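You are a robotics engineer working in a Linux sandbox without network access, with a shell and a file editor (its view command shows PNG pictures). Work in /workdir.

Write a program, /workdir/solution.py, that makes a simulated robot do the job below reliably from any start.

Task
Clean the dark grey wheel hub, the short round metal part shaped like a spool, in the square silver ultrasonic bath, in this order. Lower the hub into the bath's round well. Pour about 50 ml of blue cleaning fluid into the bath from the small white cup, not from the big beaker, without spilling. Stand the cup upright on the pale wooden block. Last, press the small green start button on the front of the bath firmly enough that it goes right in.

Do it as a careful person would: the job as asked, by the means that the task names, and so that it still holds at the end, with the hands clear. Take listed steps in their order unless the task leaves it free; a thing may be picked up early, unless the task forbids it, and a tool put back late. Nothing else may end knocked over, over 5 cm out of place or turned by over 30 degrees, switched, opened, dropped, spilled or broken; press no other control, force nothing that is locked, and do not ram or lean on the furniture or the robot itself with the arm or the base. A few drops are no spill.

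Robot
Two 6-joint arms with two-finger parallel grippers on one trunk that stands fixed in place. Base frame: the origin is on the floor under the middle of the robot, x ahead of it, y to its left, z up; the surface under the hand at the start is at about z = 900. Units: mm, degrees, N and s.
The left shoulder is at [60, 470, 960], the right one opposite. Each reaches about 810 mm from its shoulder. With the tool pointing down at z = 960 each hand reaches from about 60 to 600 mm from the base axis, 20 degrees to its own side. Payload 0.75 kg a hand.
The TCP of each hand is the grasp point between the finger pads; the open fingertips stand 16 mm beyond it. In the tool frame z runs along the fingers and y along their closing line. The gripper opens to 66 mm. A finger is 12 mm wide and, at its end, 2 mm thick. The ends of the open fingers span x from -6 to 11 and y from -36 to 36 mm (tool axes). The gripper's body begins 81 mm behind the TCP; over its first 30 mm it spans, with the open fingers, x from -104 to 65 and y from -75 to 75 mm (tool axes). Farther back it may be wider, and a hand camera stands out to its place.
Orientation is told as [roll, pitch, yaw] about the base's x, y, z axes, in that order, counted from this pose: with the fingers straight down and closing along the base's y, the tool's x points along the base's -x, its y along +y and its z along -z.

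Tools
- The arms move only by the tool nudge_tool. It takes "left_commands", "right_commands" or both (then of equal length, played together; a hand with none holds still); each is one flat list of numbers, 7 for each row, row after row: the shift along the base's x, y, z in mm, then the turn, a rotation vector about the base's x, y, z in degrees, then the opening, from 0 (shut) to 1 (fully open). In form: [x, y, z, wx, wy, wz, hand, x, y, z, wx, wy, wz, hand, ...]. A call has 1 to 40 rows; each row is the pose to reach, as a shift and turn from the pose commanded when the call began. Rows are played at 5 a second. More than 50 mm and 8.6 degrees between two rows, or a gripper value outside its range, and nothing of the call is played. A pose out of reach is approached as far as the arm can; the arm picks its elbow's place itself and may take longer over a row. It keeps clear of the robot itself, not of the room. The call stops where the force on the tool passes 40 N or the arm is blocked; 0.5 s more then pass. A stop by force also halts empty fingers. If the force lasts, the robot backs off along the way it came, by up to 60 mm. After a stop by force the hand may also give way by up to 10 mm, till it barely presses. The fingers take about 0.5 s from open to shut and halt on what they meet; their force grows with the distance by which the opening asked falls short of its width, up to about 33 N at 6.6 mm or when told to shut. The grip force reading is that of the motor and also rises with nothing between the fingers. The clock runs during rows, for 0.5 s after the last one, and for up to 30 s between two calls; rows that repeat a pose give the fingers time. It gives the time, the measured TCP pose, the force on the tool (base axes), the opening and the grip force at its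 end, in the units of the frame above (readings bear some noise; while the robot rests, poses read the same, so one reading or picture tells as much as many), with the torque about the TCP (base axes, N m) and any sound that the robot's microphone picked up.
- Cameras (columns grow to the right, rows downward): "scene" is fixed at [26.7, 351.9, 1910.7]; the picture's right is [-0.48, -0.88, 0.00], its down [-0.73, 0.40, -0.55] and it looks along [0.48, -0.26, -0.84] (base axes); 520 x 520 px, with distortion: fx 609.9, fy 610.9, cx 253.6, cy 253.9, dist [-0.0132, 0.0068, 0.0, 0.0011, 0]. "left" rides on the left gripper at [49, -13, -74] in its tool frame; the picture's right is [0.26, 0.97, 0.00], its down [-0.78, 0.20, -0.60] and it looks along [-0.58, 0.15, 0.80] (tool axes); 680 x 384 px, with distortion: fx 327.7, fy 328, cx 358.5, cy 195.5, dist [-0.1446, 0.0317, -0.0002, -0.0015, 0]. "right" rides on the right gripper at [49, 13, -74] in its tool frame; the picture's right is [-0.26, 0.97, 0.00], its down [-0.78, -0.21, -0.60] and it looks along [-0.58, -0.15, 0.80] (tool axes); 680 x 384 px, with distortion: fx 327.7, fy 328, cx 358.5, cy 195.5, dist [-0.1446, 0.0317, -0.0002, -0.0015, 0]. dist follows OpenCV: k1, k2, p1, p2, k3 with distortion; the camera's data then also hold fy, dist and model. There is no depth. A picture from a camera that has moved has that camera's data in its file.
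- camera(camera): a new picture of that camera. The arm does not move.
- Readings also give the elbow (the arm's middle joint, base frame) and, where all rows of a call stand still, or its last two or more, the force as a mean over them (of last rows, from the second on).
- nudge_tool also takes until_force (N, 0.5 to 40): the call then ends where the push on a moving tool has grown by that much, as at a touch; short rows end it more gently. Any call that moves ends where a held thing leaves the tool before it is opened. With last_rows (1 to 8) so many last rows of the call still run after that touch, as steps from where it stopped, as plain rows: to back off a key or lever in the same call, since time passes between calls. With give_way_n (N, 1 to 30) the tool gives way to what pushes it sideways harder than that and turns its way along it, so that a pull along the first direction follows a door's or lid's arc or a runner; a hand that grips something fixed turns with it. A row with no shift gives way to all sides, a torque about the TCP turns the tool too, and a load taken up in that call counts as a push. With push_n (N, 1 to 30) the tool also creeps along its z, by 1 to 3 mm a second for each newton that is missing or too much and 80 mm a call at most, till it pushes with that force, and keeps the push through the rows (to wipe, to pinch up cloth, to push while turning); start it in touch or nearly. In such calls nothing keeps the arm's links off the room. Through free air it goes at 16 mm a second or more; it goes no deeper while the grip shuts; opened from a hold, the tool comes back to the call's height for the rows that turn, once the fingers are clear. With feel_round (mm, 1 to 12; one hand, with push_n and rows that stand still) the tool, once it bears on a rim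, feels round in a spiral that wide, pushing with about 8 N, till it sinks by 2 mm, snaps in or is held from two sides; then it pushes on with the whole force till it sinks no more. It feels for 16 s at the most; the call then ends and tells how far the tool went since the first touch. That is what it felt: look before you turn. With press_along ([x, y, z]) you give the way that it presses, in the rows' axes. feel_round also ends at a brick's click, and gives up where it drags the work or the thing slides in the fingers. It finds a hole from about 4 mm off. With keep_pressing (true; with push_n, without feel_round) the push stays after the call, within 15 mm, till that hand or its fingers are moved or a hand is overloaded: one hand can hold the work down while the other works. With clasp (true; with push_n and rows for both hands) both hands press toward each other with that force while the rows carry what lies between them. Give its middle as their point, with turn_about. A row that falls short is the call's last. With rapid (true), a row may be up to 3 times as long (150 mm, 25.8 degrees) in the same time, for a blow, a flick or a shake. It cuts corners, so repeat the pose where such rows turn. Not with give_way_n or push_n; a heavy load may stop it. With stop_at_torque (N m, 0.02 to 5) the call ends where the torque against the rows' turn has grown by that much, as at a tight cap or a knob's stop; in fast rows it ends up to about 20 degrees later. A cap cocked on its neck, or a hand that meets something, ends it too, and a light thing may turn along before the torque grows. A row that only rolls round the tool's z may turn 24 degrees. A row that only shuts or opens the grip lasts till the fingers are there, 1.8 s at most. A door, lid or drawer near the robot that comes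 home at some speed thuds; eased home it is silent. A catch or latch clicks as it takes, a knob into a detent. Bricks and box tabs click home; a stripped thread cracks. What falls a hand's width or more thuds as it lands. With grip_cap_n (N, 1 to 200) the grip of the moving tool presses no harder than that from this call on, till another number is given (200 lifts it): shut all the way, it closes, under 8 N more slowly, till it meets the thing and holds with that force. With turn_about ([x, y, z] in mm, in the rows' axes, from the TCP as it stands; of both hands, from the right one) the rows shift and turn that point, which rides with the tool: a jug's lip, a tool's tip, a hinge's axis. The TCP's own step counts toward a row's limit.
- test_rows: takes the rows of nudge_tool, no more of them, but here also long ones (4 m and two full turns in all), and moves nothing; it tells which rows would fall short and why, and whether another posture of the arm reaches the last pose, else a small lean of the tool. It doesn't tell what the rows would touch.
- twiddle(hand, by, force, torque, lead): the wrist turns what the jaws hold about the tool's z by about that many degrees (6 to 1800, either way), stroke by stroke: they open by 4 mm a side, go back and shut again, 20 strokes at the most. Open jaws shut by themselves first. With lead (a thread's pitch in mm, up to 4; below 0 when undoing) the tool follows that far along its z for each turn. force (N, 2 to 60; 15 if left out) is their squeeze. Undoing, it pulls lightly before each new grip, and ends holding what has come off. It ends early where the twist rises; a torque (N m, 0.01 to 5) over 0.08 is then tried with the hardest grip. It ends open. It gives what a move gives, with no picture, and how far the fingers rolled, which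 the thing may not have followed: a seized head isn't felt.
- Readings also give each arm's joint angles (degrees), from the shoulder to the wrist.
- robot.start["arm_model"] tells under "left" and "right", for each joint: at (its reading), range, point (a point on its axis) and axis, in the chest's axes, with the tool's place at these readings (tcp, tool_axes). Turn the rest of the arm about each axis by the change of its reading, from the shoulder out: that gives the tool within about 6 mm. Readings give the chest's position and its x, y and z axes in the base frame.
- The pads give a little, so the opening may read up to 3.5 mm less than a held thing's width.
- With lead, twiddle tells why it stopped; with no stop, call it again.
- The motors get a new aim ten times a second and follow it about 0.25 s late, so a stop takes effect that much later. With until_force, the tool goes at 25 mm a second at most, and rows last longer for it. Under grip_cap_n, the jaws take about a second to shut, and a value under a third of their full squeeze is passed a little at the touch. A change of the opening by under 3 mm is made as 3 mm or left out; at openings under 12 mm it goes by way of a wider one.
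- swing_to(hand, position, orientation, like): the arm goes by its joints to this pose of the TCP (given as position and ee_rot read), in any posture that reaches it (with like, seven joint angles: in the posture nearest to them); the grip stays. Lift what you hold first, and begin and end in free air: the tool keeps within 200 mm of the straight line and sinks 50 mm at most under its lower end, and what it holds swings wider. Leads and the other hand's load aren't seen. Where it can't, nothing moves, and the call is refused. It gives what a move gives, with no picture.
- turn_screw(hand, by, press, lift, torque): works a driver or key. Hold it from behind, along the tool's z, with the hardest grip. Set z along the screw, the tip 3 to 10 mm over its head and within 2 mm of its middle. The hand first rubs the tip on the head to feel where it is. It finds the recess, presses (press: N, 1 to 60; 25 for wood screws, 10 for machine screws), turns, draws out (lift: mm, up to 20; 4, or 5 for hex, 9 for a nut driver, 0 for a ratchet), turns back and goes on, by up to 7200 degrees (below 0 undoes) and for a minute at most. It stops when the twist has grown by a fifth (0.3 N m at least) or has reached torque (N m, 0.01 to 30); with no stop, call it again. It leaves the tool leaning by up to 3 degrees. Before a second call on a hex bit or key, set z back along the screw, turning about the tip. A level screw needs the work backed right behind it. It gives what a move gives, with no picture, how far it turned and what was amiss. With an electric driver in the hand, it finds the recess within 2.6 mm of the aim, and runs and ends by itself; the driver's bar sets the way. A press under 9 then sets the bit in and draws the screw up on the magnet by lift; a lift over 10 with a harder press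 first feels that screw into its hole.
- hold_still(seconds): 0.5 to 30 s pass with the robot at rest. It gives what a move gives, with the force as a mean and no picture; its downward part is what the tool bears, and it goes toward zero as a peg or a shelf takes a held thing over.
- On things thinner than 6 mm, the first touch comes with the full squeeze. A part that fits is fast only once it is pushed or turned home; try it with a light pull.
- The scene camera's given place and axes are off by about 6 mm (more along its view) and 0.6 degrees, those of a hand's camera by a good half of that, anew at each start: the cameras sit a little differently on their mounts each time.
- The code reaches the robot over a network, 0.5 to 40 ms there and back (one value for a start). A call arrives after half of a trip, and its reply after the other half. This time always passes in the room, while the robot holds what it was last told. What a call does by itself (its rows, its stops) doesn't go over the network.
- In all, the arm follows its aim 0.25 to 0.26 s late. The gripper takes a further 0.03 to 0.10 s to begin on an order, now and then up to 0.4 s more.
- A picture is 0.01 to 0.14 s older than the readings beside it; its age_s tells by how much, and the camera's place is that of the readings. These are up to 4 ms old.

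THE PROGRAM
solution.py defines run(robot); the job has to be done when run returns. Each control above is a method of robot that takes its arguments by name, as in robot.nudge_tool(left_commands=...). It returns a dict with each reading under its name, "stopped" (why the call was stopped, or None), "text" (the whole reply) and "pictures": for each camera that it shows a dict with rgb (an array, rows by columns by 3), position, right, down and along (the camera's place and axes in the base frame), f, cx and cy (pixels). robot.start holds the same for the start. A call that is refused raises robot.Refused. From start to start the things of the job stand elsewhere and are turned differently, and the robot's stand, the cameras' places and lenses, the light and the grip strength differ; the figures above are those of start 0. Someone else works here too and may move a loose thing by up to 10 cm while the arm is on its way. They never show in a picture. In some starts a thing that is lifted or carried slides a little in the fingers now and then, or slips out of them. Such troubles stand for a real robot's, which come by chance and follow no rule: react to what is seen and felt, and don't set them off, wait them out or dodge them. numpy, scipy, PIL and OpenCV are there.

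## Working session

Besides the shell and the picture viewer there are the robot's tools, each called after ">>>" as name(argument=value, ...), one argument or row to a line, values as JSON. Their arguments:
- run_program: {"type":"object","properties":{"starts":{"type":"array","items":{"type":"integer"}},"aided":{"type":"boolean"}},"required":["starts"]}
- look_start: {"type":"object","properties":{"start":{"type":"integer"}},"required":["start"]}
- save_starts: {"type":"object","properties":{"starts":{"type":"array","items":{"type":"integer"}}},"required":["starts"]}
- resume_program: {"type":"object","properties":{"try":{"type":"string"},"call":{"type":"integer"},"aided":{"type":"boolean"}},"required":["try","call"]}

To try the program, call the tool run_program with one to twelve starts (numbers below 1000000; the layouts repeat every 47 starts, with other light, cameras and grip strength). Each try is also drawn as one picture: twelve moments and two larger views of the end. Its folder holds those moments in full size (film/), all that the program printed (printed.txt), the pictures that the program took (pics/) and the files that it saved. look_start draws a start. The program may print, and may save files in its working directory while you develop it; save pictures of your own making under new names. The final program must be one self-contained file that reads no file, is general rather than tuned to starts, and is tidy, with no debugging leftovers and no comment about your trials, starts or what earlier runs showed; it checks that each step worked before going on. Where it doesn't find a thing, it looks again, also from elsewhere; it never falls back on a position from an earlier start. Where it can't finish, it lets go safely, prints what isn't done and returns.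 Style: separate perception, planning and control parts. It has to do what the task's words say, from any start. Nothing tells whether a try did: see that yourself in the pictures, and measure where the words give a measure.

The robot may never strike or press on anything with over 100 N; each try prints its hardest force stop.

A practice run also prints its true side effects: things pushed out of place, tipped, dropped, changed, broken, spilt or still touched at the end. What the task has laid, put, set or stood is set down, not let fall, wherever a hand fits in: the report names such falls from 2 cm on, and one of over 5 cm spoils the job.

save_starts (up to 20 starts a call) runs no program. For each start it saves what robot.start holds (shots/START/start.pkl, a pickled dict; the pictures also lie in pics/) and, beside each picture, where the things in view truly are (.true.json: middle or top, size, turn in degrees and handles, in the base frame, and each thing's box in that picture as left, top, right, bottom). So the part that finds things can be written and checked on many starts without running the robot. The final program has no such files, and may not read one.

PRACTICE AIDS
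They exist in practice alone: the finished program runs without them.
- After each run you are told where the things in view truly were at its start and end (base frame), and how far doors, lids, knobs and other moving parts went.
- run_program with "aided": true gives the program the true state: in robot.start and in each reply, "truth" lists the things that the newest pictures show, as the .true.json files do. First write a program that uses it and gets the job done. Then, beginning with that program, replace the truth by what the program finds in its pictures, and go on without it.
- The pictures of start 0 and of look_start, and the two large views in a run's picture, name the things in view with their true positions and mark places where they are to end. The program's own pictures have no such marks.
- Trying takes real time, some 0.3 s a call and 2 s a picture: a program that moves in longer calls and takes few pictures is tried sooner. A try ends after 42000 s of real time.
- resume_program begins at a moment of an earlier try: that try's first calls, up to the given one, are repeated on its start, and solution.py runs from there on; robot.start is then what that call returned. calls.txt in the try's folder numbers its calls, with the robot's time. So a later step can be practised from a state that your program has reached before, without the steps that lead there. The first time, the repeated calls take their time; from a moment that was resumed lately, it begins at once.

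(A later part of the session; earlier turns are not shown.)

```bash
cd /workdir && sed -n 1,560p solution.py
```

```text
"""Cleans the wheel hub in the ultrasonic bath.

The hub is lowered into the well, 50 ml are poured in from the cup, the cup is
stood on the wooden block and the start button is pressed.

Parts: geometry, perception (outline models fitted to pictures), planning
(kinematics, clearance, choice of hand poses), control (arm motion, the steps).
Units are mm, degrees, N, s and ml; everything is in the robot's base frame.
"""
import itertools
import math
from dataclasses import dataclass, replace

import cv2
import numpy as np
from scipy.ndimage import map_coordinates
from scipy.spatial.transform import Rotation

# ----------------------------------------------------------------------------
# Geometry
# ----------------------------------------------------------------------------

BENCH_Z = 900.0
UP = np.array([0.0, 0.0, 1.0])
TOOL_DOWN = np.diag([-1.0, 1.0, -1.0])

HUB_RADIUS, HUB_SHOULDER_Z, HUB_TOP_Z, BEARING_RADIUS = 34.0, 45.0, 55.0, 16.0
WAIST_RADIUS, WAIST_Z = 21.0, 21.0  # of the hub
CUP_FOOT_RADIUS, CUP_RIM_RADIUS, CUP_HEIGHT = 28.2, 34.0, 70.0
CUP_WALL, CUP_FLOOR = 1.5, 2.0
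BEAKER_FOOT_RADIUS, BEAKER_RIM_RADIUS, BEAKER_HEIGHT = 43.0, 48.0, 130.0
BLOCK_HALF, BLOCK_HEIGHT = np.array([70.0, 45.0]), 34.0
BATH_HALF, BATH_TOP_Z, BATH_HEIGHT, PANEL_X = 100.0, 138.3, 142.0, -105.0
WELL_RADIUS, WELL_FLOOR_RADIUS, WELL_FLOOR_Z = 87.7, 82.0, 74.3
BUTTON, BUTTON_RADIUS = np.array([-113.0, -65.0, 35.0]), 9.8
DISPLAY_Y, DISPLAY_Z = (-4.4, 65.8), (22.5, 50.7)


def lattice(xs, ys, zs):
    return np.array([(x, y, z) for x in xs for y in ys for z in zs], float)


def turn(vector):
    """The rotation matrix of a rotation vector in degrees."""
    return Rotation.from_rotvec(np.asarray(vector, float), degrees=True).as_matrix()


def turn_vector(matrix):
    return Rotation.from_matrix(matrix).as_rotvec(degrees=True)


def about_y(angle):
    c, s = math.cos(math.radians(angle)), math.sin(math.radians(angle))
    return np.array([[c, 0.0, s], [0.0, 1.0, 0.0], [-s, 0.0, c]])


def about_z(angle):
    c, s = math.cos(math.radians(angle)), math.sin(math.radians(angle))
    return np.array([[c, -s, 0.0], [s, c, 0.0], [0.0, 0.0, 1.0]])


def bearing_of(vector):
    """The angle of a vector's horizontal part against the base's x."""
    return math.degrees(math.atan2(vector[1], vector[0]))


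def length(vector):
    return float(np.linalg.norm(vector))


def unit(vectors):
    vectors = np.asarray(vectors, float)
    return vectors / np.maximum(np.linalg.norm(vectors, axis=-1, keepdims=True), 1e-9)


def turn_between(start, end):
    """The least rotation that takes one direction to another."""
    axis = np.cross(start, end)
    return turn(unit(axis) * math.degrees(math.atan2(length(axis), np.dot(start, end))))


@dataclass(frozen=True, eq=False)
class Pose:
    at: np.ndarray
    axes: np.ndarray

    def __matmul__(self, other):
        return Pose(self.place(other.at), self.axes @ other.axes)

    def inverse(self):
        return Pose(-self.axes.T @ self.at, self.axes.T)

    def place(self, points):
        """Points of this pose's own frame in the outer frame."""
        return np.asarray(points, float) @ self.axes.T + self.at

    def local(self, points):
        return (np.asarray(points, float) - self.at) @ self.axes

    def shifted(self, shift):
        return Pose(self.at + shift, self.axes)

    def nudged(self, six, pivot):
        """Shifted by six[:3] and turned by six[3:] about a point of its own frame."""
        axes = turn(six[3:]) @ self.axes
        return Pose(self.place(pivot) + six[:3] - axes @ pivot, axes)

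    def upright(self, pivot=(0.0, 0.0, 0.0)):
        """The same pose with its lean taken out, about a point of its own frame."""
        axes = turn_between(self.axes[:, 2], UP) @ self.axes
        return Pose(self.place(pivot) - axes @ pivot, axes)

    @property
    def lean(self):
        return math.degrees(math.acos(np.clip(self.axes[2, 2], -1, 1)))


def standing(x, y, z=BENCH_Z, yaw=0.0):
    return Pose(np.array([x, y, z], float), about_z(yaw))


# ----------------------------------------------------------------------------
# Perception: pictures
# ----------------------------------------------------------------------------

# Colour mixes in which the inner side of an edge is the higher one.
BRIGHT, DARK, WOOD, GREEN, EITHER = range(5)
MIXES = np.array([[0.33, 0.34, 0.33], [-0.33, -0.34, -0.33], [1.2, 0.0, -0.9],
                  [-1.0, 2.0, -1.0], [0.33, 0.34, 0.33]], np.float32)
FAINT_EDGE = 0.02
NOISE_FLOOR = 25.0


class View:
    """A picture with its camera's model and a mask of what the fingers hide."""

    def __init__(self, picture):
        self.rgb = np.asarray(picture["rgb"], np.float32)
        self.smooth = cv2.GaussianBlur(self.rgb, (0, 0), 0.7)
        u, _, v = np.linalg.svd(np.array([picture[k] for k in ("right", "down", "along")], float).T)
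        self.pose = Pose(np.array(picture["position"], float), u @ v)
        self.focal = np.array([picture["f"], picture.get("fy", picture["f"])], float)
        self.centre = np.array([picture["cx"], picture["cy"]], float)
        self.dist = [float(k) for k in picture.get("dist", [0.0] * 5)]
        self.free = np.zeros(self.rgb.shape[:2], np.uint8)
        self.free[3:-3, 3:-3] = 1
        self.gradients = {}

    def project(self, points):
        seen = self.pose.local(points)
        depth = np.maximum(seen[..., 2], 1.0)
        x, y = np.clip(seen[..., 0] / depth, -3, 3), np.clip(seen[..., 1] / depth, -3, 3)
        k1, k2, p1, p2, k3 = self.dist
        r = x * x + y * y
        gain = 1 + r * (k1 + r * (k2 + r * k3))
        return np.stack([x * gain + 2 * p1 * x * y + p2 * (r + 2 * x * x),
                         y * gain + p1 * (r + 2 * y * y) + 2 * p2 * x * y], -1) * self.focal + self.centre

    def index(self, pixels):
        """Rows and columns; pixels off the picture go to its masked border."""
        rows, columns = self.free.shape
        return (np.clip(pixels[..., 1] + 0.5, 0, rows - 1).astype(int),
                np.clip(pixels[..., 0] + 0.5, 0, columns - 1).astype(int))

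    def shows(self, pixels):
        return self.free[self.index(pixels)] > 0

    def hide(self, points):
        """Masks the convex hull of these points."""
        hull = cv2.convexHull(np.clip(self.project(points), -5000, 5000).astype(np.int32))
        cv2.fillConvexPoly(self.free, hull, 0)

    def scale(self, point):
        """Pixels per mm at this point."""
        return self.focal[0] / max(length(point - self.pose.at), 40.0)

    def sample(self, pixels):
        """RGB at fractional pixels."""
        where = [pixels[..., 1], pixels[..., 0]]
        return np.stack([map_coordinates(self.smooth[..., k], where, order=1, mode="nearest")
                         for k in range(3)], -1)

    def edge_directions(self, mix, blur):
        """The gradient of a colour mix as complex numbers, of size 1 at clear edges."""
        if (mix, blur) not in self.gradients:
            rows, columns = np.gradient(cv2.GaussianBlur(np.log(self.smooth + NOISE_FLOOR) @ MIXES[mix], (0, 0), blur))
            gradient = (columns + 1j * rows) * math.hypot(blur, 1.0)
            self.gradients[mix, blur] = (gradient / np.hypot(np.abs(gradient), 2 * FAINT_EDGE) * self.free).astype(np.complex64)
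        return self.gradients[mix, blur]


# ----------------------------------------------------------------------------
# Perception: outlines
#
# An outline is an array with a row for each sample of a visible edge: the
# point, the edge's direction (inner side to the left, as seen) and the colour
# mix.  The functions take the camera's place in the thing's own frame, whose
# origin is the middle of its foot.
# ----------------------------------------------------------------------------

HAND_SHADE = 155.0  # a thing nearer than this to the hand's camera may lie in the hand's shade


def ring(radius, z, mix, count=36):
    angles = (np.arange(count) + 0.5) * 2 * np.pi / count
    c, s, one = np.cos(angles), np.sin(angles), np.ones(count)
    return np.c_[radius * c, radius * s, z * one, -s, c, 0 * one, mix * one]


def line(start, end, mix, count):
    start, end = np.array(start, float), np.array(end, float)
    shares = (np.arange(count)[:, None] + 1.0) / (count + 1)
    return np.c_[start + shares * (end - start), np.tile(unit(end - start), (count, 1)), np.full(count, mix)]


def reversed_edge(edge):
    return edge * [1, 1, 1, -1, -1, -1, 1]


def facing(edge, eye, taper=0.0):
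    """Which samples of a ring lie on the side of a cone that faces the eye."""
    normals = np.c_[unit(edge[:, :2]), np.full(len(edge), -taper)]
    return ((eye - edge[:, :3]) * normals).sum(1) > 0


def cone_sides(foot_radius, foot_z, top_radius, top_z, eye, mix, count):
    """The two straight edges that a cone shows, unless they are seen nearly end on."""
    radius_at_eye = foot_radius + (top_radius - foot_radius) * (eye[2] - foot_z) / (top_z - foot_z)
    if radius_at_eye >= 0.85 * length(eye[:2]):
        return np.zeros((0, 7))
    half = math.degrees(math.acos(max(radius_at_eye / length(eye[:2]), -1.0)))
    right, left = (about_z(bearing_of(eye) + a)[:, 0] for a in (half, -half))
    return np.vstack([line(right * foot_radius + UP * foot_z, right * top_radius + UP * top_z, mix, count),
                      line(left * top_radius + UP * top_z, left * foot_radius + UP * foot_z, mix, count)])


def passes_at(points, eye, z):
    """How far from the axis the sight lines of points cross a height; inf if they do not."""
    share = (z - points[:, 2]) / np.maximum(eye[2] - points[:, 2], 1e-6)
    radius = np.linalg.norm(points[:, :2] + share[:, None] * (eye[:2] - points[:, :2]), axis=1)
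    return np.where((share > 1e-6) & (share < 1), radius, np.inf)


def hub_outline(eye):
    flange, under = ring(HUB_RADIUS, 42.0, EITHER, 48), ring(HUB_RADIUS, 38.0, EITHER)
    foot = ring(HUB_RADIUS, 4.0, EITHER)
    shoulder, seat = ring(22.0, HUB_SHOULDER_Z, EITHER, 24), ring(BEARING_RADIUS, HUB_SHOULDER_Z, EITHER, 20)
    outline = np.vstack([
        flange, under[facing(under, eye)], foot, shoulder[facing(shoulder, eye)], seat[facing(seat, eye)],
        cone_sides(WAIST_RADIUS, 6.0, WAIST_RADIUS, 36.0, eye, EITHER, 5),
        ring(BEARING_RADIUS, HUB_TOP_Z, EITHER, 20), ring(13.3, HUB_TOP_Z, DARK, 24),
        ring(9.2, HUB_TOP_Z, BRIGHT, 14), ring(6.5, HUB_TOP_Z, DARK, 16)])
    for radius, z in ((WAIST_RADIUS, 14), (WAIST_RADIUS, 26), (HUB_RADIUS, 38), (HUB_RADIUS, 42), (22.0, HUB_SHOULDER_Z),
                      (BEARING_RADIUS, 50), (BEARING_RADIUS, HUB_TOP_Z)):
        outline = outline[passes_at(outline, eye, z) > radius - 0.3]
    return outline


ON_ITS_SIDE = Pose(np.array([-WAIST_Z, 0.0, HUB_RADIUS]), about_y(90))
HUB_PROFILE = np.array([(0, 34), (4, 34), (4.1, 21), (37.9, 21), (38, 34), (42, 34), (42.1, 22), (45, 22), (45.1, 16), (55, 16)])


def placed(pose, outline):
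    return np.c_[pose.place(outline[:, :3]), outline[:, 3:6] @ pose.axes.T, outline[:, 6]]


def lying_hub_outline(eye):
    """The hub lies with its waist over the origin and its bearing toward x."""
    eye = ON_ITS_SIDE.local(eye)
    outline = np.vstack([ring(HUB_RADIUS, z, EITHER, 40) for z in (0.0, 4.0, 38.0, 42.0)]
                        + [ring(BEARING_RADIUS, z, EITHER, 30) for z in (HUB_SHOULDER_Z, HUB_TOP_Z)]
                        + [cone_sides(WAIST_RADIUS - 2, 5.0, WAIST_RADIUS - 2, 27.0, eye, EITHER, 9),
                           cone_sides(BEARING_RADIUS, HUB_SHOULDER_Z, BEARING_RADIUS, HUB_TOP_Z, eye, EITHER, 4)])
    sight = outline[:, None, :3] + np.arange(1.0, 80.0, 2.0)[:, None] * unit(eye - outline[:, None, :3])
    hidden = np.linalg.norm(sight[..., :2], axis=2) < np.interp(sight[..., 2], *HUB_PROFILE.T, 0, 0) - 0.3
    return placed(ON_ITS_SIDE, outline[~hidden.any(1)])


def vessel_outline(eye, foot_radius, rim_radius, height):
    taper = (rim_radius - foot_radius) / height
    rim, foot = ring(rim_radius, height, BRIGHT, 72), ring(foot_radius, 0.0, EITHER)
    near = facing(rim, eye, taper)
    before_wall = (length(eye[:2]) > rim_radius) & (rim[:, :2] @ unit(eye[:2]) > rim_radius / 2)
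    rim[near if length(eye) > HAND_SHADE else ~before_wall, 6] = EITHER
    return np.vstack([rim[~near], rim[near][::2], foot[facing(foot, eye, taper)],
                      cone_sides(foot_radius, 0.0, rim_radius, height, eye, EITHER, 12)])


def cup_outline(eye):
    return vessel_outline(eye, CUP_FOOT_RADIUS, CUP_RIM_RADIUS, CUP_HEIGHT)


def beaker_outline(eye):
    return vessel_outline(eye, BEAKER_FOOT_RADIUS, BEAKER_RIM_RADIUS, BEAKER_HEIGHT)


def box_sides(half, eye):
    """For each side of a box, counter-clockwise from the -x side: its two foot corners and if it shows."""
    corners = np.array([[-1, 1, 0], [-1, -1, 0], [1, -1, 0], [1, 1, 0]]) * [half[0], half[1], 0.0]
    pairs = zip(corners, np.roll(corners, -1, 0))
    return [(a, b, np.dot(eye - a, np.cross(b - a, UP)) > 0) for a, b in pairs]


def block_outline(eye):
    sides, top, edges = box_sides(BLOCK_HALF, eye), UP * BLOCK_HEIGHT, []
    for k, (a, b, shows) in enumerate(sides):
        count = int(length(b - a) / 7)
        edges.append(line(a + top, b + top, BRIGHT if shows else WOOD, count))
        if shows:
            edges.append(line(a, b, WOOD, count // 2))
        if shows != sides[k - 1][2]:
            edges.append(line(a + top, a, WOOD, 3) if shows else line(a, a + top, WOOD, 3))
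    return np.vstack(edges)


def button_outline(eye):
    """In the bath's frame."""
    seat = Pose(np.r_[PANEL_X, BUTTON[1:]], about_y(-90))
    eye, proud = seat.local(eye), PANEL_X - BUTTON[0] - 1
    face, foot = ring(BUTTON_RADIUS - 0.3, proud, GREEN, 24), ring(BUTTON_RADIUS, 0.0, GREEN, 24)
    return placed(seat, np.vstack([face[~facing(face, eye)], foot[facing(foot, eye)]]))


def bath_outline(eye):
    """The bath's front faces its own -x."""
    sides, top, edges = box_sides((BATH_HALF, BATH_HALF), eye), UP * BATH_TOP_Z, []
    above = eye[2] > BATH_HEIGHT + 10
    if above:
        floor = ring(WELL_FLOOR_RADIUS, WELL_FLOOR_Z, EITHER, 30)
        edges += [ring(WELL_RADIUS, BATH_HEIGHT, EITHER, 48), floor[passes_at(floor, eye, BATH_HEIGHT) < WELL_RADIUS - 3]]
    for k, (a, b, shows) in enumerate(sides):
        if shows or above:
            edges.append(line(a + top, b + top, DARK if k == 0 and shows and above else EITHER, 20 if k == 0 else 12))
        if (shows or sides[k - 1][2]) and unit(eye - a - top)[2] < 0.93:
            edges.append(line(a + top / 2, a + top, EITHER, 6))
    if unit(eye - [PANEL_X, 0, BUTTON[2]])[0] < -0.2:
        (right, left), (low, high) = DISPLAY_Y, DISPLAY_Z
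        corners = [(PANEL_X, y, z) for y, z in ((left, low), (right, low), (right, high), (left, high))]
        edges += [line(corners[k - 1], corners[k], GREEN, 8 if k % 2 else 4) for k in range(4)]
        edges += [line((PANEL_X + 1.5, BATH_HALF, 5.5), (PANEL_X + 1.5, -BATH_HALF, 5.5), BRIGHT, 14), button_outline(eye)]
    return np.vstack(edges)


def colours_at(view, pose, points):
    pixels = view.project(pose.place(points))
    return view.sample(pixels[view.shows(pixels)])


def any_looks(view, pose):
    return 1.0


def front_first(view, pose):
    """The bath's square top fits four ways round; its front is the side toward the robot."""
    return float(-52 < bearing_of(pose.axes[:, 0]) < 36)


def bare_metal(view, pose):
    """How much of the hub's top is not green, as painted machines are."""
    red, green, blue = colours_at(view, pose, ring(27.0, 43.0, EITHER)[:, :3]).T
    return float(np.mean(green < 1.15 * np.maximum(red, blue) + 4)) if len(red) else 0.0


def bearing_first(view, pose):
    """The lying hub's flanges fit both ways round; its bearing is at the end where the edges bear that out better."""
    def borne_out(hub):
        outline = lying_hub_outline(hub.local(view.pose.at))
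        pixels, normals = trace(view, hub, outline)
        offsets, strengths = nearest_edges(view, pixels, normals, outline[:, 6].astype(int), 2)
        hits = (np.abs(offsets) < 1.5) & (strengths > FAINT_EDGE)
        return np.sum(hits - 0.5, where=view.shows(pixels) & (outline[:, 0] > HUB_SHOULDER_Z - WAIST_Z + 1))
    return 1.0 if borne_out(pose) >= borne_out(pose @ standing(0, 0, 0, 180)) else 0.65


def wood_colour(view, pose):
    """How much of the block's top is pale yellow."""
    shares = np.linspace(-0.85, 0.85, 7)
    points = [(x * BLOCK_HALF[0], y * BLOCK_HALF[1], BLOCK_HEIGHT) for x in shares for y in shares]
    red, green, blue = colours_at(view, pose, points).T
    return float(np.mean((blue < 0.85 * red) & (green > 0.62 * red) & (red > 95))) if len(red) else 0.0


def white_rim(radius, height):
    """A test of how much of a vessel's rim is white, be it in warm light."""
    def share(view, pose):
        colours = colours_at(view, pose, ring(radius - 1.5, height - 0.5, BRIGHT)[:, :3])
        least = 35 if length(view.pose.at - pose.at) < HAND_SHADE else 80
        white = (colours.min(1) > 0.55 * colours.max(1)) & (colours.max(1) > least)
        return float(white.mean()) if len(white) else 0.0
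    return share


@dataclass(frozen=True)
class Shape:
    name: str
    outline: object
    height: float
    radius: float  # of a circle within its foot
    grain: float  # step of the search for it
    likeness: object = any_looks  # from 0 to 1, by what the outline does not tell
    yaws: tuple = (0.0,)
    alike: tuple = (0.0,)  # turns after which it looks much the same

    @property
    def pivot(self):
        return UP * self.height


HUB = Shape("hub", hub_outline, HUB_TOP_Z, HUB_RADIUS, 3.0, bare_metal)
LYING_HUB = Shape("lying hub", lying_hub_outline, 2 * HUB_RADIUS, WAIST_RADIUS, 4.0, bearing_first,
                  tuple(range(0, 360, 12)), alike=(0, 180))
CUP = Shape("cup", cup_outline, CUP_HEIGHT, CUP_FOOT_RADIUS, 5.0, white_rim(CUP_RIM_RADIUS, CUP_HEIGHT))
BEAKER = Shape("beaker", beaker_outline, BEAKER_HEIGHT, BEAKER_FOOT_RADIUS, 7.0, white_rim(BEAKER_RIM_RADIUS, BEAKER_HEIGHT))
BLOCK = Shape("block", block_outline, BLOCK_HEIGHT, BLOCK_HALF[1], 9.0, wood_colour, tuple(range(0, 180, 10)))
BATH = Shape("bath", bath_outline, BATH_HEIGHT, BATH_HALF, 9.0, front_first, tuple(range(-48, 31, 6)))


# ----------------------------------------------------------------------------
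# Perception: finding and fitting
# ----------------------------------------------------------------------------

@dataclass(frozen=True)
class Sighting:
    pose: Pose
    support: float = 0.0  # share of the outline in view that has an edge under it
    in_view: float = 0.0  # share of the outline that the picture can show
    doubt: np.ndarray = None  # how far the pose may be off in each of its six freedoms

    @property
    def evidence(self):
        return self.support * math.sqrt(self.in_view)


def trace(view, pose, outline):
    """The outline's pixels and its inward normals there."""
    pixels = view.project(pose.place(outline[:, :3]))
    along = unit(view.project(pose.place(outline[:, :3] + 0.1 * outline[:, 3:6])) - pixels)
    return pixels, np.c_[along[:, 1], -along[:, 0]]


def nearest_edges(view, pixels, normals, mixes, reach):
    """Along each normal, the offset in pixels and the strength of the likeliest edge."""
    steps = np.arange(-math.ceil(reach) - 1, math.ceil(reach) + 1.1, 0.5)
    places = pixels[:, None] + steps[None, :, None] * normals[:, None]
    colours = view.sample(places)
    tones = (colours * MIXES[mixes][:, None]).sum(2) / (colours.mean((1, 2))[:, None] + NOISE_FLOOR)
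    slopes = (tones[:, 4:] - tones[:, :-4]) / 2
    slopes[mixes == EITHER] = np.abs(slopes[mixes == EITHER])
    steps = steps[2:-2]
    peaks = np.zeros_like(slopes, bool)
    peaks[:, 1:-1] = (slopes[:, 1:-1] >= slopes[:, :-2]) & (slopes[:, 1:-1] > slopes[:, 2:])
    peaks &= view.shows(places[:, 2:-2])
    merit = np.sqrt(np.maximum(slopes, 0)) * peaks * np.exp(-(steps / reach) ** 2)
    best, rows = np.clip(merit.argmax(1), 1, len(steps) - 2), np.arange(len(pixels))
    before, at, after = (slopes[rows, best + k] for k in (-1, 0, 1))
    fraction = np.clip(0.5 * (after - before) / np.maximum(2 * at - before - after, 1e-6), -0.5, 0.5)
    return steps[best] + 0.5 * fraction, np.where(merit.max(1) > 0, at, 0.0)


def fit(view, outline_of, pivot, guess, spread, reach):
    """Moves a pose till its outline lies on the picture's edges.

    spread is how far the guess may be off in each of its six freedoms (mm and
    degrees), reach how far from the outline edges are looked for at first (pixels).
    """
    six, spread = np.zeros(6), np.array(spread, float)
    for span in [max(reach * 0.7 ** k, 2.0) for k in range(8)]:
        pose = guess.nudged(six, pivot)
        outline = outline_of(pose.local(view.pose.at))
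        pixels, normals = trace(view, pose, outline)
        shown = view.shows(pixels)
        if shown.sum() < 12:
            return Sighting(pose, doubt=spread)
        outline, pixels, normals = outline[shown], pixels[shown], normals[shown]
        offsets, strengths = nearest_edges(view, pixels, normals, outline[:, 6].astype(int), span)
        slopes = np.stack([((view.project(guess.nudged(six + 0.05 * step, pivot).place(outline[:, :3])) - pixels)
                            * normals).sum(1) / 0.05 for step in np.eye(6)], 1)
        trust, change = np.clip(strengths / FAINT_EDGE - 0.5, 0, 1.5), np.zeros(6)
        for width in (span, span / 2, span / 3, span / 3):
            weights = 0.3 * trust / (1 + ((offsets - slopes @ change) / width) ** 2) ** 2
            covariance = np.linalg.inv((slopes.T * weights) @ slopes + np.diag(spread ** -2))
            change = covariance @ ((slopes.T * weights) @ offsets - six * spread ** -2)
        six += change
    tolerance = np.clip(0.35 * view.scale(pose.place(pivot)), 1.0, 1.6)
    hits = (np.abs(offsets - slopes @ change) < tolerance) * np.clip(strengths / FAINT_EDGE - 0.5, 0, 1)
    return Sighting(guess.nudged(six, pivot), float(hits.mean()), float(shown.mean()), np.sqrt(np.diag(covariance)))


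def edge_scores(view, shape, pose, places, blur):
    """How well a thing's outline, turned as in this pose, follows the picture's edges at each of these places."""
    outline, scores = shape.outline(pose.local(view.pose.at))[::2], 0.0
    normals = trace(view, pose, outline)[1] @ [1, -1j]
    rows, columns = view.index(view.project(places[..., None, :] + outline[:, :3] @ pose.axes.T))
    for mix in np.unique(outline[:, 6]).astype(int):
        chosen = outline[:, 6] == mix
        agreement = view.edge_directions(mix, blur)[rows[..., chosen], columns[..., chosen]] * normals[chosen]
        scores = scores + (agreement ** 2 if mix == EITHER else agreement).real.sum(-1) / len(outline)
    return scores


def candidates(view, shape, low, high, heights, yaws, things):
    """The upright poses in a rectangle, clear of the other known things, whose outlines best follow the picture's edges."""
    blur = max(0.4 * shape.grain * view.scale(np.r_[(low + high) / 2, heights[0] + shape.height]), 0.5)
    tile = int(100 / shape.grain)
    xs, ys = (np.arange(a, b + 1, shape.grain) for a, b in zip(low, high))
    scores = np.zeros((len(heights), len(yaws), len(xs), len(ys)), np.float32)
    for h, w, i, j in np.ndindex(len(heights), len(yaws), -(-len(xs) // tile), -(-len(ys) // tile)):
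        part = (slice(i * tile, (i + 1) * tile), slice(j * tile, (j + 1) * tile))
        grid = np.stack(np.meshgrid(xs[part[0]], ys[part[1]], [heights[h]], indexing="ij"), -1)[:, :, 0]
        scores[h, w, part[0], part[1]] = edge_scores(view, shape, standing(*grid.mean((0, 1)), yaws[w]), grid, blur)
    for other, pose in things.items():
        if other is not shape and abs(pose.at[2] - heights[0]) < 25:
            scores[:, :, np.hypot(xs[:, None] - pose.at[0], ys - pose.at[1]) < 0.8 * (shape.radius + other.radius)] = -1
    poses = []
    for _ in range(6):
        h, w, i, j = np.unravel_index(scores.argmax(), scores.shape)
        poses.append(standing(xs[i], ys[j], heights[h], yaws[w]))
        scores[:, :, max(i - 2, 0):i + 3, max(j - 2, 0):j + 3] = -1
    return poses


SCENE_SPREAD = (50, 50, 1.5, 0.3, 0.3, 20)
HAND_SPREAD = (50, 50, 12, 3, 3, 20)
HELD_SPREAD = (4, 4, 4, 5, 5, 0.1)
SEEN, WELL_SEEN, SURELY_SEEN = 0.5, 0.7, 0.8  # bounds for a sighting's support


def refine(view, shape, guess, spread, reach):
    sighting = fit(view, shape.outline, shape.pivot, guess, spread, reach)
    return replace(sighting, support=sighting.support * min(1.0, shape.likeness(view, sighting.pose) / 0.8))


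def search(view, shape, things, low, high, heights, spread, yaws=None):
    """The best sighting of a thing that stands in a rectangle at one of these heights."""
    guesses = candidates(view, shape, np.array(low, float), np.array(high, float), heights, yaws or shape.yaws, things)
    guesses = [guess @ standing(0, 0, 0, yaw) for guess in guesses for yaw in shape.alike]
    return best_seen([refine(view, shape, guess, spread, 1.5 + 1.2 * shape.grain * view.scale(guess.place(shape.pivot)))
                      for guess in guesses])


def best_seen(sightings):
    return max(sightings, key=lambda sighting: sighting.evidence)


def locate(view, shape, things, believed, around, spread, yaws=None):
    """A sighting of a standing thing where it is believed to be or, failing that, within some mm of there."""
    reach = 2 + 6 * view.scale(believed.place(shape.pivot))
    sighting = refine(view, shape, believed, spread, reach)
    if sighting.support > SURELY_SEEN and sighting.pose.lean < 3.0:
        return sighting
    heights = believed.at[2] + (np.array([0.0, -1.5, 1.5]) * spread[2] if spread[2] > 5 else np.zeros(1))
    low, high = believed.at[:2] - around, believed.at[:2] + around
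    sighting = best_seen([sighting, search(view, shape, things, low, high, heights, spread, yaws)])
    for _ in range(2):
        if 0.6 * SEEN < sighting.support < 0.9:
            guess = sighting.pose.upright(shape.pivot)
            sighting = best_seen([sighting] + [refine(view, shape, guess.shifted(shape.grain * shift), spread, reach)
                                               for shift in np.vstack([np.eye(3), -np.eye(3)])])
    return sighting
```

>>> run_program(
  starts=[5003,5010,5017,5024,5031,5038,5045,5052,5059,5066,5073,5080],
)

```text
start 5003: the program ran to its end; ended at 141 s after 95 calls; force stops 0; side effects: none; picture: runs/054_start5003/film.png
truly, at the start (base frame, mm): wheel hub with a proud bearing middle [326.0, 185.0, 922.0], turned 30.0 degrees; ultrasonic bath middle [652.0, 144.0, 970.0], turned -89.0 degrees; degreaser cup middle [477.0, 145.0, 935.0], turned -167.0 degrees; pine offcut middle [367.0, -75.0, 917.0], turned -171.0 degrees; ultrasonic bath start button middle [547.0, 77.0, 935.0], slid to -0.0 (shut 0.0, open 4.0); tarnished brass strip middle [329.0, -465.0, 906.0], turned 90.0 degrees; beaker of cleaning fluid middle [468.0, 380.0, 965.0], turned 90.0 degrees; red charger lead middle [451.0, 565.0, 908.0]; red charger clip middle [488.0, 610.0, 946.0], turned 90.0 degrees; oily rag middle [370.0, 294.0, 902.0], its own corners [[425.0, 267.0, 901.0], [423.0, 267.0, 903.0], [315.0, 269.0, 903.0], [316.0, 269.0, 901.0]], 72% lying open; rusty steel bar middle [388.0, -250.0, 906.0], turned -90.0 degrees; greasy sprocket middle [360.0, -700.0, 901.0], turned 90.0 degrees; hub bearing middle [326.0, 185.0, 950.0], slid to 0.0 (shut 0.0, open 9.0); black charger clip middle [488.0, 690.0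, 946.0], turned 90.0 degrees; black charger lead middle [451.0, 735.0, 908.0]; car charger dial middle [647.0, 608.0, 975.0], turned to 0.0 degrees (shut 0.0, open 140.0)
truly, at the end (base frame, mm): wheel hub with a proud bearing middle [660.0, 176.0, 996.0], turned 41.0 degrees; ultrasonic bath middle [652.0, 144.0, 970.0], turned -89.0 degrees; degreaser cup middle [363.0, -79.0, 969.0], turned 170.0 degrees; pine offcut middle [367.0, -75.0, 917.0], turned -171.0 degrees; ultrasonic bath start button middle [548.0, 77.0, 935.0], slid to -0.0 (shut 0.0, open 4.0); hub bearing middle [660.0, 176.0, 1024.0], slid to 0.0 (shut 0.0, open 9.0); tarnished brass strip middle [329.0, -465.0, 906.0], turned 90.0 degrees; oily rag middle [370.0, 294.0, 902.0], its own corners [[425.0, 267.0, 901.0], [423.0, 267.0, 903.0], [315.0, 269.0, 903.0], [316.0, 269.0, 901.0]], 72% lying open; rusty steel bar middle [388.0, -250.0, 906.0], turned -90.0 degrees; beaker of cleaning fluid middle [468.0, 380.0, 965.0], turned 90.0 degrees; bench polisher switch middle [615.0, -250.0, 934.0], turned to -14.0 degrees (shut -14.0, open 14.0); ultrasonic bath cord middle [839.0, 148.0, 939.0]; wire wheel and mop middle [688.0, -250.0, 1030.0], turned to 0.0 degrees (shut 0.0, open 360.0); ultrasonic bath plug middle [887.0, 150.0, 1080.0], turned -90.0 degrees; speaker strip middle [813.0, 109.0, 1315.0], turned -97.0 degrees; speaker strips drawer middle [817.0, 98.0, 1323.0], slid to 0.0 (shut 0.0, open 115.0)
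truly, parts that move: ultrasonic bath start button slides from 0 (shut) to 4 (open) mm: -0 at the start, -0 to 3.8 on the way, -0 at the end; hub bearing slides from 0 (shut) to 9 (open) mm: 0 at the start, 0 to 0 on the way, 0 at the end; car charger dial turns from 0 (shut) to 140 (open) degrees: 0 at the start, 0 to 0 on the way, 0 at the end; bench polisher switch turns from -14 (shut) to 14 (open) degrees: -14 at the start, -14 to -14 on the way, -14 at the end; earth strips drawer slides from 0 (shut) to 115 (open) mm: 0 at the start, 0 to 0 on the way, 0 at the end; speaker strips drawer slides from 0 (shut) to 115 (open) mm: 0 at the start, 0 to 0 on the way, 0 at the end; bell strips drawer slides from 0 (shut) to 115 (open) mm: 0 at the start, 0 to 0 on the way, 0 at the end; wire wheel and mop turns from 0 (shut) to 360 (open) degrees: 0 at the start, 0 to 0 on the way, 0 at the end
Done: hub in the well, 43 ml poured, cup on the block, start button pressed.

start 5010: the program ran to its end; ended at 135 s after 92 calls; force stops 0; side effects: none; picture: runs/054_start5010/film.png
truly, at the start (base frame, mm): wheel hub with a proud bearing middle [274.0, 95.0, 922.0], turned -152.0 degrees; ultrasonic bath middle [660.0, 157.0, 970.0], turned -103.0 degrees; degreaser cup middle [433.0, 187.0, 935.0], turned 164.0 degrees; pine offcut middle [474.0, -41.0, 917.0], turned -174.0 degrees; ultrasonic bath start button middle [541.0, 118.0, 935.0], slid to -0.0 (shut 0.0, open 4.0); beaker of cleaning fluid middle [418.0, 380.0, 965.0], turned 90.0 degrees; tarnished brass strip middle [279.0, -465.0, 906.0], turned 90.0 degrees; red charger lead middle [401.0, 565.0, 908.0]; red charger clip middle [438.0, 610.0, 946.0], turned 90.0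 degrees; oily rag middle [320.0, 294.0, 902.0], its own corners [[375.0, 267.0, 901.0], [373.0, 267.0, 903.0], [265.0, 269.0, 903.0], [266.0, 269.0, 901.0]], 72% lying open; rusty steel bar middle [338.0, -250.0, 906.0], turned -90.0 degrees; greasy sprocket middle [310.0, -700.0, 901.0], turned 90.0 degrees; car charger dial middle [597.0, 608.0, 975.0], turned to 0.0 degrees (shut 0.0, open 140.0); black charger lead middle [401.0, 735.0, 908.0]; bench polisher switch middle [565.0, -250.0, 934.0], turned to -14.0 degrees (shut -14.0, open 14.0); wire wheel and mop middle [638.0, -250.0, 1030.0], turned to 0.0 degrees (shut 0.0, open 360.0)
truly, at the end (base frame, mm): wheel hub with a proud bearing middle [642.0, 132.0, 996.0], turned -142.0 degrees; ultrasonic bath middle [664.0, 156.0, 970.0], turned -102.0 degrees; degreaser cup middle [468.0, -44.0, 969.0], turned 149.0 degrees; pine offcut middle [474.0, -41.0, 917.0], turned -175.0 degrees; ultrasonic bath start button middle [547.0, 114.0, 935.0], slid to -0.0 (shut 0.0, open 4.0); hub bearing middle [642.0, 132.0, 1024.0], slid to 0.0 (shut 0.0, open 9.0); beaker of cleaning fluid middle [418.0, 380.0, 965.0], turned 90.0 degrees; oily rag middle [320.0, 294.0, 902.0], its own corners [[375.0, 267.0, 901.0], [373.0, 267.0, 903.0], [265.0, 269.0, 903.0], [266.0, 269.0, 901.0]], 72% lying open; tarnished brass strip middle [279.0, -465.0, 906.0], turned 90.0 degrees; rusty steel bar middle [338.0, -250.0, 906.0], turned -90.0 degrees; ultrasonic bath plug middle [837.0, 150.0, 1080.0], turned -90.0 degrees; bench polisher switch middle [565.0, -250.0, 934.0], turned to -14.0 degrees (shut -14.0, open 14.0); ultrasonic bath cord middle [823.0, 133.0, 942.0]; wire wheel and mop middle [638.0, -250.0, 1030.0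], turned to 0.0 degrees (shut 0.0, open 360.0); speaker strip middle [763.0, 109.0, 1315.0], turned -97.0 degrees; earth strip middle [760.0, 226.0, 1315.0], turned -95.0 degrees
truly, parts that move: ultrasonic bath start button slides from 0 (shut) to 4 (open) mm: -0 at the start, -0 to 4 on the way, -0 at the end; car charger dial turns from 0 (shut) to 140 (open) degrees: 0 at the start, 0 to 0 on the way, 0 at the end; bench polisher switch turns from -14 (shut) to 14 (open) degrees: -14 at the start, -14 to -14 on the way, -14 at the end; wire wheel and mop turns from 0 (shut) to 360 (open) degrees: 0 at the start, 0 to 0 on the way, 0 at the end; hub bearing slides from 0 (shut) to 9 (open) mm: 0 at the start, 0 to 0 on the way, 0 at the end; earth strips drawer slides from 0 (shut) to 115 (open) mm: 0 at the start, 0 to 0 on the way, 0 at the end; speaker strips drawer slides from 0 (shut) to 115 (open) mm: 0 at the start, 0 to 0 on the way, 0 at the end; speaker relays drawer slides from 0 (shut) to 115 (open) mm: 0 at the start, 0 to 0 on the way, 0 at the end
Done: hub in the well, 54 ml poured, cup on the block, start button pressed.

start 5017: the program ran to its end; ended at 156 s after 101 calls; force stops 0; side effects: none; picture: runs/054_start5017/film.png
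truly, at the start (base frame, mm): wheel hub with a proud bearing middle [249.0, 165.0, 922.0], turned 17.0 degrees; ultrasonic bath middle [701.0, 219.0, 970.0], turned -114.0 degrees; degreaser cup middle [360.0, 128.0, 935.0], turned 31.0 degrees; pine offcut middle [464.0, -120.0, 917.0], turned -42.0 degrees; ultrasonic bath start button middle [577.0, 204.0, 935.0], slid to -0.0 (shut 0.0, open 4.0); tarnished brass strip middle [279.0, -515.0, 906.0], turned 90.0 degrees; red charger clip middle [438.0, 560.0, 946.0], turned 90.0 degrees; beaker of cleaning fluid middle [418.0, 330.0, 965.0], turned 90.0 degrees; red charger lead middle [401.0, 515.0, 908.0]; black charger clip middle [438.0, 640.0, 946.0], turned 90.0 degrees; rusty steel bar middle [338.0, -300.0, 906.0], turned -90.0 degrees; oily rag middle [320.0, 244.0, 902.0], its own corners [[375.0, 217.0, 901.0], [373.0, 217.0, 903.0], [265.0, 219.0, 903.0], [266.0, 219.0, 901.0]], 72% lying open; black charger lead middle [401.0, 685.0, 908.0]; car charger dial middle [597.0, 558.0, 975.0], turned to 0.0 degrees (shut 0.0, open 140.0); hub bearing middle [249.0, 165.0, 950.0], slid to 0.0 (shut 0.0, open 9.0); greasy sprocket middle [310.0, -750.0, 901.0], turned 90.0 degrees
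truly, at the end (base frame, mm): wheel hub with a proud bearing middle [700.0, 252.0, 996.0], turned 61.0 degrees; ultrasonic bath middle [704.0, 217.0, 970.0], turned -114.0 degrees; degreaser cup middle [464.0, -123.0, 969.0], turned 17.0 degrees; pine offcut middle [464.0, -120.0, 917.0], turned -42.0 degrees; ultrasonic bath start button middle [581.0, 200.0, 935.0], slid to -0.0 (shut 0.0, open 4.0); beaker of cleaning fluid middle [418.0, 330.0, 965.0], turned 90.0 degrees; hub bearing middle [700.0, 252.0, 1024.0], slid to 0.0 (shut 0.0, open 9.0); oily rag middle [320.0, 244.0, 902.0], its own corners [[375.0, 217.0, 901.0], [373.0, 217.0, 903.0], [265.0, 219.0, 903.0], [266.0, 219.0, 901.0]], 72% lying open; rusty steel bar middle [338.0, -300.0, 906.0], turned -90.0 degrees; tarnished brass strip middle [279.0, -515.0, 906.0], turned 90.0 degrees; ultrasonic bath cord middle [819.0, 132.0, 939.0]; ultrasonic bath plug middle [837.0, 100.0, 1080.0], turned -90.0 degrees; bench polisher switch middle [565.0, -300.0, 934.0], turned to -14.0 degrees (shut -14.0, open 14.0); wire wheel and mop middle [638.0, -300.0, 1030.0], turned to 0.0 degrees (shut 0.0, open 360.0); red charger lead middle [401.0, 515.0, 908.0]; car charger dial middle [597.0, 558.0, 975.0], turned to 0.0 degrees (shut 0.0, open 140.0)
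truly, parts that move: ultrasonic bath start button slides from 0 (shut) to 4 (open) mm: -0 at the start, -0 to 4 on the way, -0 at the end; car charger dial turns from 0 (shut) to 140 (open) degrees: 0 at the start, 0 to 0 on the way, 0 at the end; hub bearing slides from 0 (shut) to 9 (open) mm: 0 at the start, 0 to 0 on the way, 0 at the end; bench polisher switch turns from -14 (shut) to 14 (open) degrees: -14 at the start, -14 to -14 on the way, -14 at the end; wire wheel and mop turns from 0 (shut) to 360 (open) degrees: 0 at the start, 0 to 0 on the way, 0 at the end; bell strips drawer slides from 0 (shut) to 115 (open) mm: 0 at the start, 0 to 0 on the way, 0 at the end; earth strips drawer slides from 0 (shut) to 115 (open) mm: 0 at the start, 0 to 0 on the way, 0 at the end; trailer strips drawer slides from 0 (shut) to 115 (open) mm: 0 at the start, 0 to 0 on the way, 0 at the end
Done: hub in the well, 49 ml poured, cup on the block, start button pressed.

start 5024: the program ran to its end; ended at 124 s after 87 calls; force stops 0; side effects: none; picture: runs/054_start5024/film.png
truly, at the start (base frame, mm): wheel hub with a proud bearing middle [283.0, -77.0, 922.0], turned 112.0 degrees; ultrasonic bath middle [608.0, 91.0, 970.0], turned -93.0 degrees; degreaser cup middle [416.0, 12.0, 935.0], turned 161.0 degrees; pine offcut middle [266.0, -227.0, 917.0], turned 102.0 degrees; ultrasonic bath start button middle [499.0, 31.0, 935.0], slid to -0.0 (shut 0.0, open 4.0); black charger clip middle [438.0, 490.0, 946.0], turned 90.0 degrees; rusty steel bar middle [338.0, -450.0, 906.0], turned -90.0 degrees; red charger clip middle [438.0, 410.0, 946.0], turned 90.0 degrees; black charger lead middle [401.0, 535.0, 908.0]; red charger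 lead middle [401.0, 365.0, 908.0]; tarnished brass strip middle [279.0, -665.0, 906.0], turned 90.0 degrees; bench polisher switch middle [565.0, -450.0, 934.0], turned to -14.0 degrees (shut -14.0, open 14.0); car charger dial middle [597.0, 408.0, 975.0], turned to 0.0 degrees (shut 0.0, open 140.0); wire wheel and mop middle [638.0, -450.0, 1030.0], turned to 0.0 degrees (shut 0.0, open 360.0); beaker of cleaning fluid middle [418.0, 180.0, 965.0], turned 90.0 degrees; car battery charger middle [678.0, 450.0, 983.0], turned -90.0 degrees
truly, at the end (base frame, mm): wheel hub with a proud bearing middle [587.0, 56.0, 996.0], turned 109.0 degrees; ultrasonic bath middle [609.0, 91.0, 970.0], turned -92.0 degrees; degreaser cup middle [265.0, -210.0, 969.0], turned 121.0 degrees; pine offcut middle [266.0, -227.0, 917.0], turned 102.0 degrees; ultrasonic bath start button middle [500.0, 30.0, 935.0], slid to -0.0 (shut 0.0, open 4.0); hub bearing middle [587.0, 56.0, 1024.0], slid to 0.0 (shut 0.0, open 9.0); beaker of cleaning fluid middle [418.0, 180.0, 965.0], turned 90.0 degrees; oily rag middle [320.0, 94.0, 902.0], its own corners [[375.0, 67.0, 901.0], [373.0, 67.0, 903.0], [265.0, 69.0, 903.0], [266.0, 69.0, 901.0]], 72% lying open; rusty steel bar middle [338.0, -450.0, 906.0], turned -90.0 degrees; bench polisher switch middle [565.0, -450.0, 934.0], turned to -14.0 degrees (shut -14.0, open 14.0); wire wheel and mop middle [638.0, -450.0, 1030.0], turned to 0.0 degrees (shut 0.0, open 360.0); red charger lead middle [401.0, 365.0, 908.0]; ultrasonic bath cord middle [792.0, 18.0, 942.0]; tarnished brass strip middle [279.0, -665.0, 906.0], turned 90.0 degrees; red charger clip middle [438.0, 410.0, 946.0], turned 90.0 degrees; ultrasonic bath plug middle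 [837.0, -50.0, 1080.0], turned -90.0 degrees
truly, parts that move: ultrasonic bath start button slides from 0 (shut) to 4 (open) mm: -0 at the start, -0 to 4 on the way, -0 at the end; bench polisher switch turns from -14 (shut) to 14 (open) degrees: -14 at the start, -14 to -14 on the way, -14 at the end; car charger dial turns from 0 (shut) to 140 (open) degrees: 0 at the start, 0 to 0 on the way, 0 at the end; wire wheel and mop turns from 0 (shut) to 360 (open) degrees: 0 at the start, 0 to 0 on the way, 0 at the end; hub bearing slides from 0 (shut) to 9 (open) mm: 0 at the start, 0 to 0 on the way, 0 at the end; bell strips drawer slides from 0 (shut) to 115 (open) mm: 0 at the start, 0 to 0 on the way, 0 at the end; earth strips drawer slides from 0 (shut) to 115 (open) mm: 0 at the start, 0 to 0 on the way, 0 at the end; trailer strips drawer slides from 0 (shut) to 115 (open) mm: 0 at the start, 0 to 0 on the way, 0 at the end
Done: hub in the well, 50 ml poured, cup on the block, start button pressed.

start 5031: the program ran to its end; ended at 135 s after 94 calls; force stops 0; side effects: none; picture: runs/054_start5031/film.png
truly, at the start (base frame, mm): wheel hub with a proud bearing middle [304.0, 142.0, 922.0], turned -8.0 degrees; ultrasonic bath middle [670.0, 187.0, 970.0], turned -108.0 degrees; degreaser cup middle [496.0, -6.0, 935.0], turned 54.0 degrees; pine offcut middle [287.0, -102.0, 917.0], turned -165.0 degrees; ultrasonic bath start button middle [549.0, 157.0, 935.0], slid to -0.0 (shut 0.0, open 4.0); tarnished brass strip middle [279.0, -515.0, 906.0], turned 90.0 degrees; red charger clip middle [438.0, 560.0, 946.0], turned 90.0 degrees; beaker of cleaning fluid middle [418.0, 330.0, 965.0], turned 90.0 degrees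; red charger lead middle [401.0, 515.0, 908.0]; black charger clip middle [438.0, 640.0, 946.0], turned 90.0 degrees; rusty steel bar middle [338.0, -300.0, 906.0], turned -90.0 degrees; oily rag middle [320.0, 244.0, 902.0], its own corners [[375.0, 217.0, 901.0], [373.0, 217.0, 903.0], [265.0, 219.0, 903.0], [266.0, 219.0, 901.0]], 72% lying open; black charger lead middle [401.0, 685.0, 908.0]; car charger dial middle [597.0, 558.0, 975.0], turned to 0.0 degrees (shut 0.0, open 140.0); greasy sprocket middle [310.0, -750.0, 901.0], turned 90.0 degrees; bench polisher switch middle [565.0, -300.0, 934.0], turned to -14.0 degrees (shut -14.0, open 14.0)
truly, at the end (base frame, mm): wheel hub with a proud bearing middle [648.0, 155.0, 996.0], turned -3.0 degrees; ultrasonic bath middle [672.0, 186.0, 970.0], turned -107.0 degrees; degreaser cup middle [286.0, -103.0, 969.0], turned 29.0 degrees; pine offcut middle [287.0, -102.0, 917.0], turned -165.0 degrees; ultrasonic bath start button middle [552.0, 154.0, 935.0], slid to -0.0 (shut 0.0, open 4.0); hub bearing middle [648.0, 155.0, 1024.0], slid to 0.0 (shut 0.0, open 9.0); beaker of cleaning fluid middle [418.0, 330.0, 965.0], turned 90.0 degrees; oily rag middle [320.0, 244.0, 902.0], its own corners [[375.0, 217.0, 901.0], [373.0, 217.0, 903.0], [265.0, 219.0, 903.0], [266.0, 219.0, 901.0]], 72% lying open; rusty steel bar middle [338.0, -300.0, 906.0], turned -90.0 degrees; tarnished brass strip middle [279.0, -515.0, 906.0], turned 90.0 degrees; ultrasonic bath plug middle [837.0, 100.0, 1080.0], turned -90.0 degrees; ultrasonic bath cord middle [820.0, 125.0, 938.0]; red charger lead middle [401.0, 515.0, 908.0]; earth strip middle [760.0, 176.0, 1315.0], turned -95.0 degrees; bench polisher switch middle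 [565.0, -300.0, 934.0], turned to -14.0 degrees (shut -14.0, open 14.0); earth strips drawer middle [767.0, 162.0, 1323.0], slid to 0.0 (shut 0.0, open 115.0)
truly, parts that move: ultrasonic bath start button slides from 0 (shut) to 4 (open) mm: -0 at the start, -0 to 4 on the way, -0 at the end; car charger dial turns from 0 (shut) to 140 (open) degrees: 0 at the start, 0 to 0 on the way, 0 at the end; bench polisher switch turns from -14 (shut) to 14 (open) degrees: -14 at the start, -14 to -14 on the way, -14 at the end; wire wheel and mop turns from 0 (shut) to 360 (open) degrees: 0 at the start, 0 to 0 on the way, 0 at the end; hub bearing slides from 0 (shut) to 9 (open) mm: 0 at the start, 0 to 0 on the way, 0 at the end; bell strips drawer slides from 0 (shut) to 115 (open) mm: 0 at the start, 0 to 0 on the way, 0 at the end; earth strips drawer slides from 0 (shut) to 115 (open) mm: 0 at the start, 0 to 0 on the way, 0 at the end; speaker strips drawer slides from 0 (shut) to 115 (open) mm: 0 at the start, 0 to 0 on the way, 0 at the end
Done: hub in the well, 49 ml poured, cup on the block, start button pressed.

start 5038: the program ran to its end; ended at 241 s after 169 calls; force stops 1, the hardest at 40 N; side effects: none; picture: runs/054_start5038/film.png
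truly, at the start (base frame, mm): wheel hub with a proud bearing middle [307.0, 212.0, 922.0], turned 171.0 degrees; ultrasonic bath middle [649.0, 183.0, 970.0], turned -88.0 degrees; degreaser cup middle [460.0, 129.0, 935.0], turned 167.0 degrees; pine offcut middle [272.0, 50.0, 917.0], turned -59.0 degrees; ultrasonic bath start button middle [544.0, 115.0, 935.0], slid to -0.0 (shut 0.0, open 4.0); beaker of cleaning fluid middle [418.0, 380.0, 965.0], turned 90.0 degrees; tarnished brass strip middle [279.0, -465.0, 906.0], turned 90.0 degrees; red charger lead middle [401.0, 565.0, 908.0]; oily rag middle [320.0, 294.0, 902.0], its own corners [[375.0, 267.0, 901.0], [373.0, 267.0, 903.0], [265.0, 269.0, 903.0], [266.0, 269.0, 901.0]], 72% lying open; hub bearing middle [307.0, 212.0, 950.0], slid to 0.0 (shut 0.0, open 9.0); black charger clip middle [438.0, 690.0, 946.0], turned 90.0 degrees; greasy sprocket middle [310.0, -700.0, 901.0], turned 90.0 degrees; rusty steel bar middle [338.0, -250.0, 906.0], turned -90.0 degrees; car charger dial middle [597.0, 608.0, 975.0], turned to 0.0 degrees (shut 0.0, open 140.0); black charger lead middle [401.0, 735.0, 908.0]; bench polisher switch middle [565.0, -250.0, 934.0], turned to -14.0 degrees (shut -14.0, open 14.0)
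truly, at the end (base frame, mm): wheel hub with a proud bearing middle [665.0, 213.0, 996.0], turned -134.0 degrees; ultrasonic bath middle [650.0, 183.0, 970.0], turned -88.0 degrees; degreaser cup middle [282.0, 56.0, 969.0], turned 144.0 degrees; pine offcut middle [272.0, 50.0, 917.0], turned -59.0 degrees; ultrasonic bath start button middle [546.0, 114.0, 935.0], slid to -0.0 (shut 0.0, open 4.0); hub bearing middle [665.0, 213.0, 1024.0], slid to 0.0 (shut 0.0, open 9.0); oily rag middle [320.0, 294.0, 902.0], its own corners [[375.0, 267.0, 901.0], [373.0, 267.0, 903.0], [265.0, 269.0, 903.0], [266.0, 269.0, 901.0]], 72% lying open; beaker of cleaning fluid middle [418.0, 380.0, 965.0], turned 90.0 degrees; rusty steel bar middle [338.0, -250.0, 906.0], turned -90.0 degrees; ultrasonic bath plug middle [837.0, 150.0, 1080.0], turned -90.0 degrees; ultrasonic bath cord middle [819.0, 166.0, 938.0]; bench polisher switch middle [565.0, -250.0, 934.0], turned to -14.0 degrees (shut -14.0, open 14.0); speaker strip middle [763.0, 109.0, 1315.0], turned -97.0 degrees; wire wheel and mop middle [638.0, -250.0, 1030.0], turned to 0.0 degrees (shut 0.0, open 360.0); speaker strips drawer middle [767.0, 98.0, 1323.0], slid to 0.0 (shut 0.0, open 115.0); earth strips drawer middle [767.0, 213.0, 1323.0], slid to 0.0 (shut 0.0, open 115.0)
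truly, parts that move: ultrasonic bath start button slides from 0 (shut) to 4 (open) mm: -0 at the start, -0 to 4 on the way, -0 at the end; hub bearing slides from 0 (shut) to 9 (open) mm: 0 at the start, 0 to 0 on the way, 0 at the end; car charger dial turns from 0 (shut) to 140 (open) degrees: 0 at the start, 0 to 0 on the way, 0 at the end; bench polisher switch turns from -14 (shut) to 14 (open) degrees: -14 at the start, -14 to -14 on the way, -14 at the end; wire wheel and mop turns from 0 (shut) to 360 (open) degrees: 0 at the start, 0 to 0 on the way, 0 at the end; earth strips drawer slides from 0 (shut) to 115 (open) mm: 0 at the start, 0 to 0 on the way, 0 at the end; bell strips drawer slides from 0 (shut) to 115 (open) mm: 0 at the start, 0 to 0 on the way, 0 at the end; speaker strips drawer slides from 0 (shut) to 115 (open) mm: 0 at the start, 0 to 0 on the way, 0 at the end
Setback: the hub sits badly in the fingers
Setback: stopped in row 8 (left hand): the held thing left the tool; the commanded pose is now the measured one
Done: hub in the well, 48 ml poured, cup on the block, start button pressed.

start 5045: the program ran to its end; ended at 128 s after 82 calls; force stops 0; side effects: none; picture: runs/054_start5045/film.png
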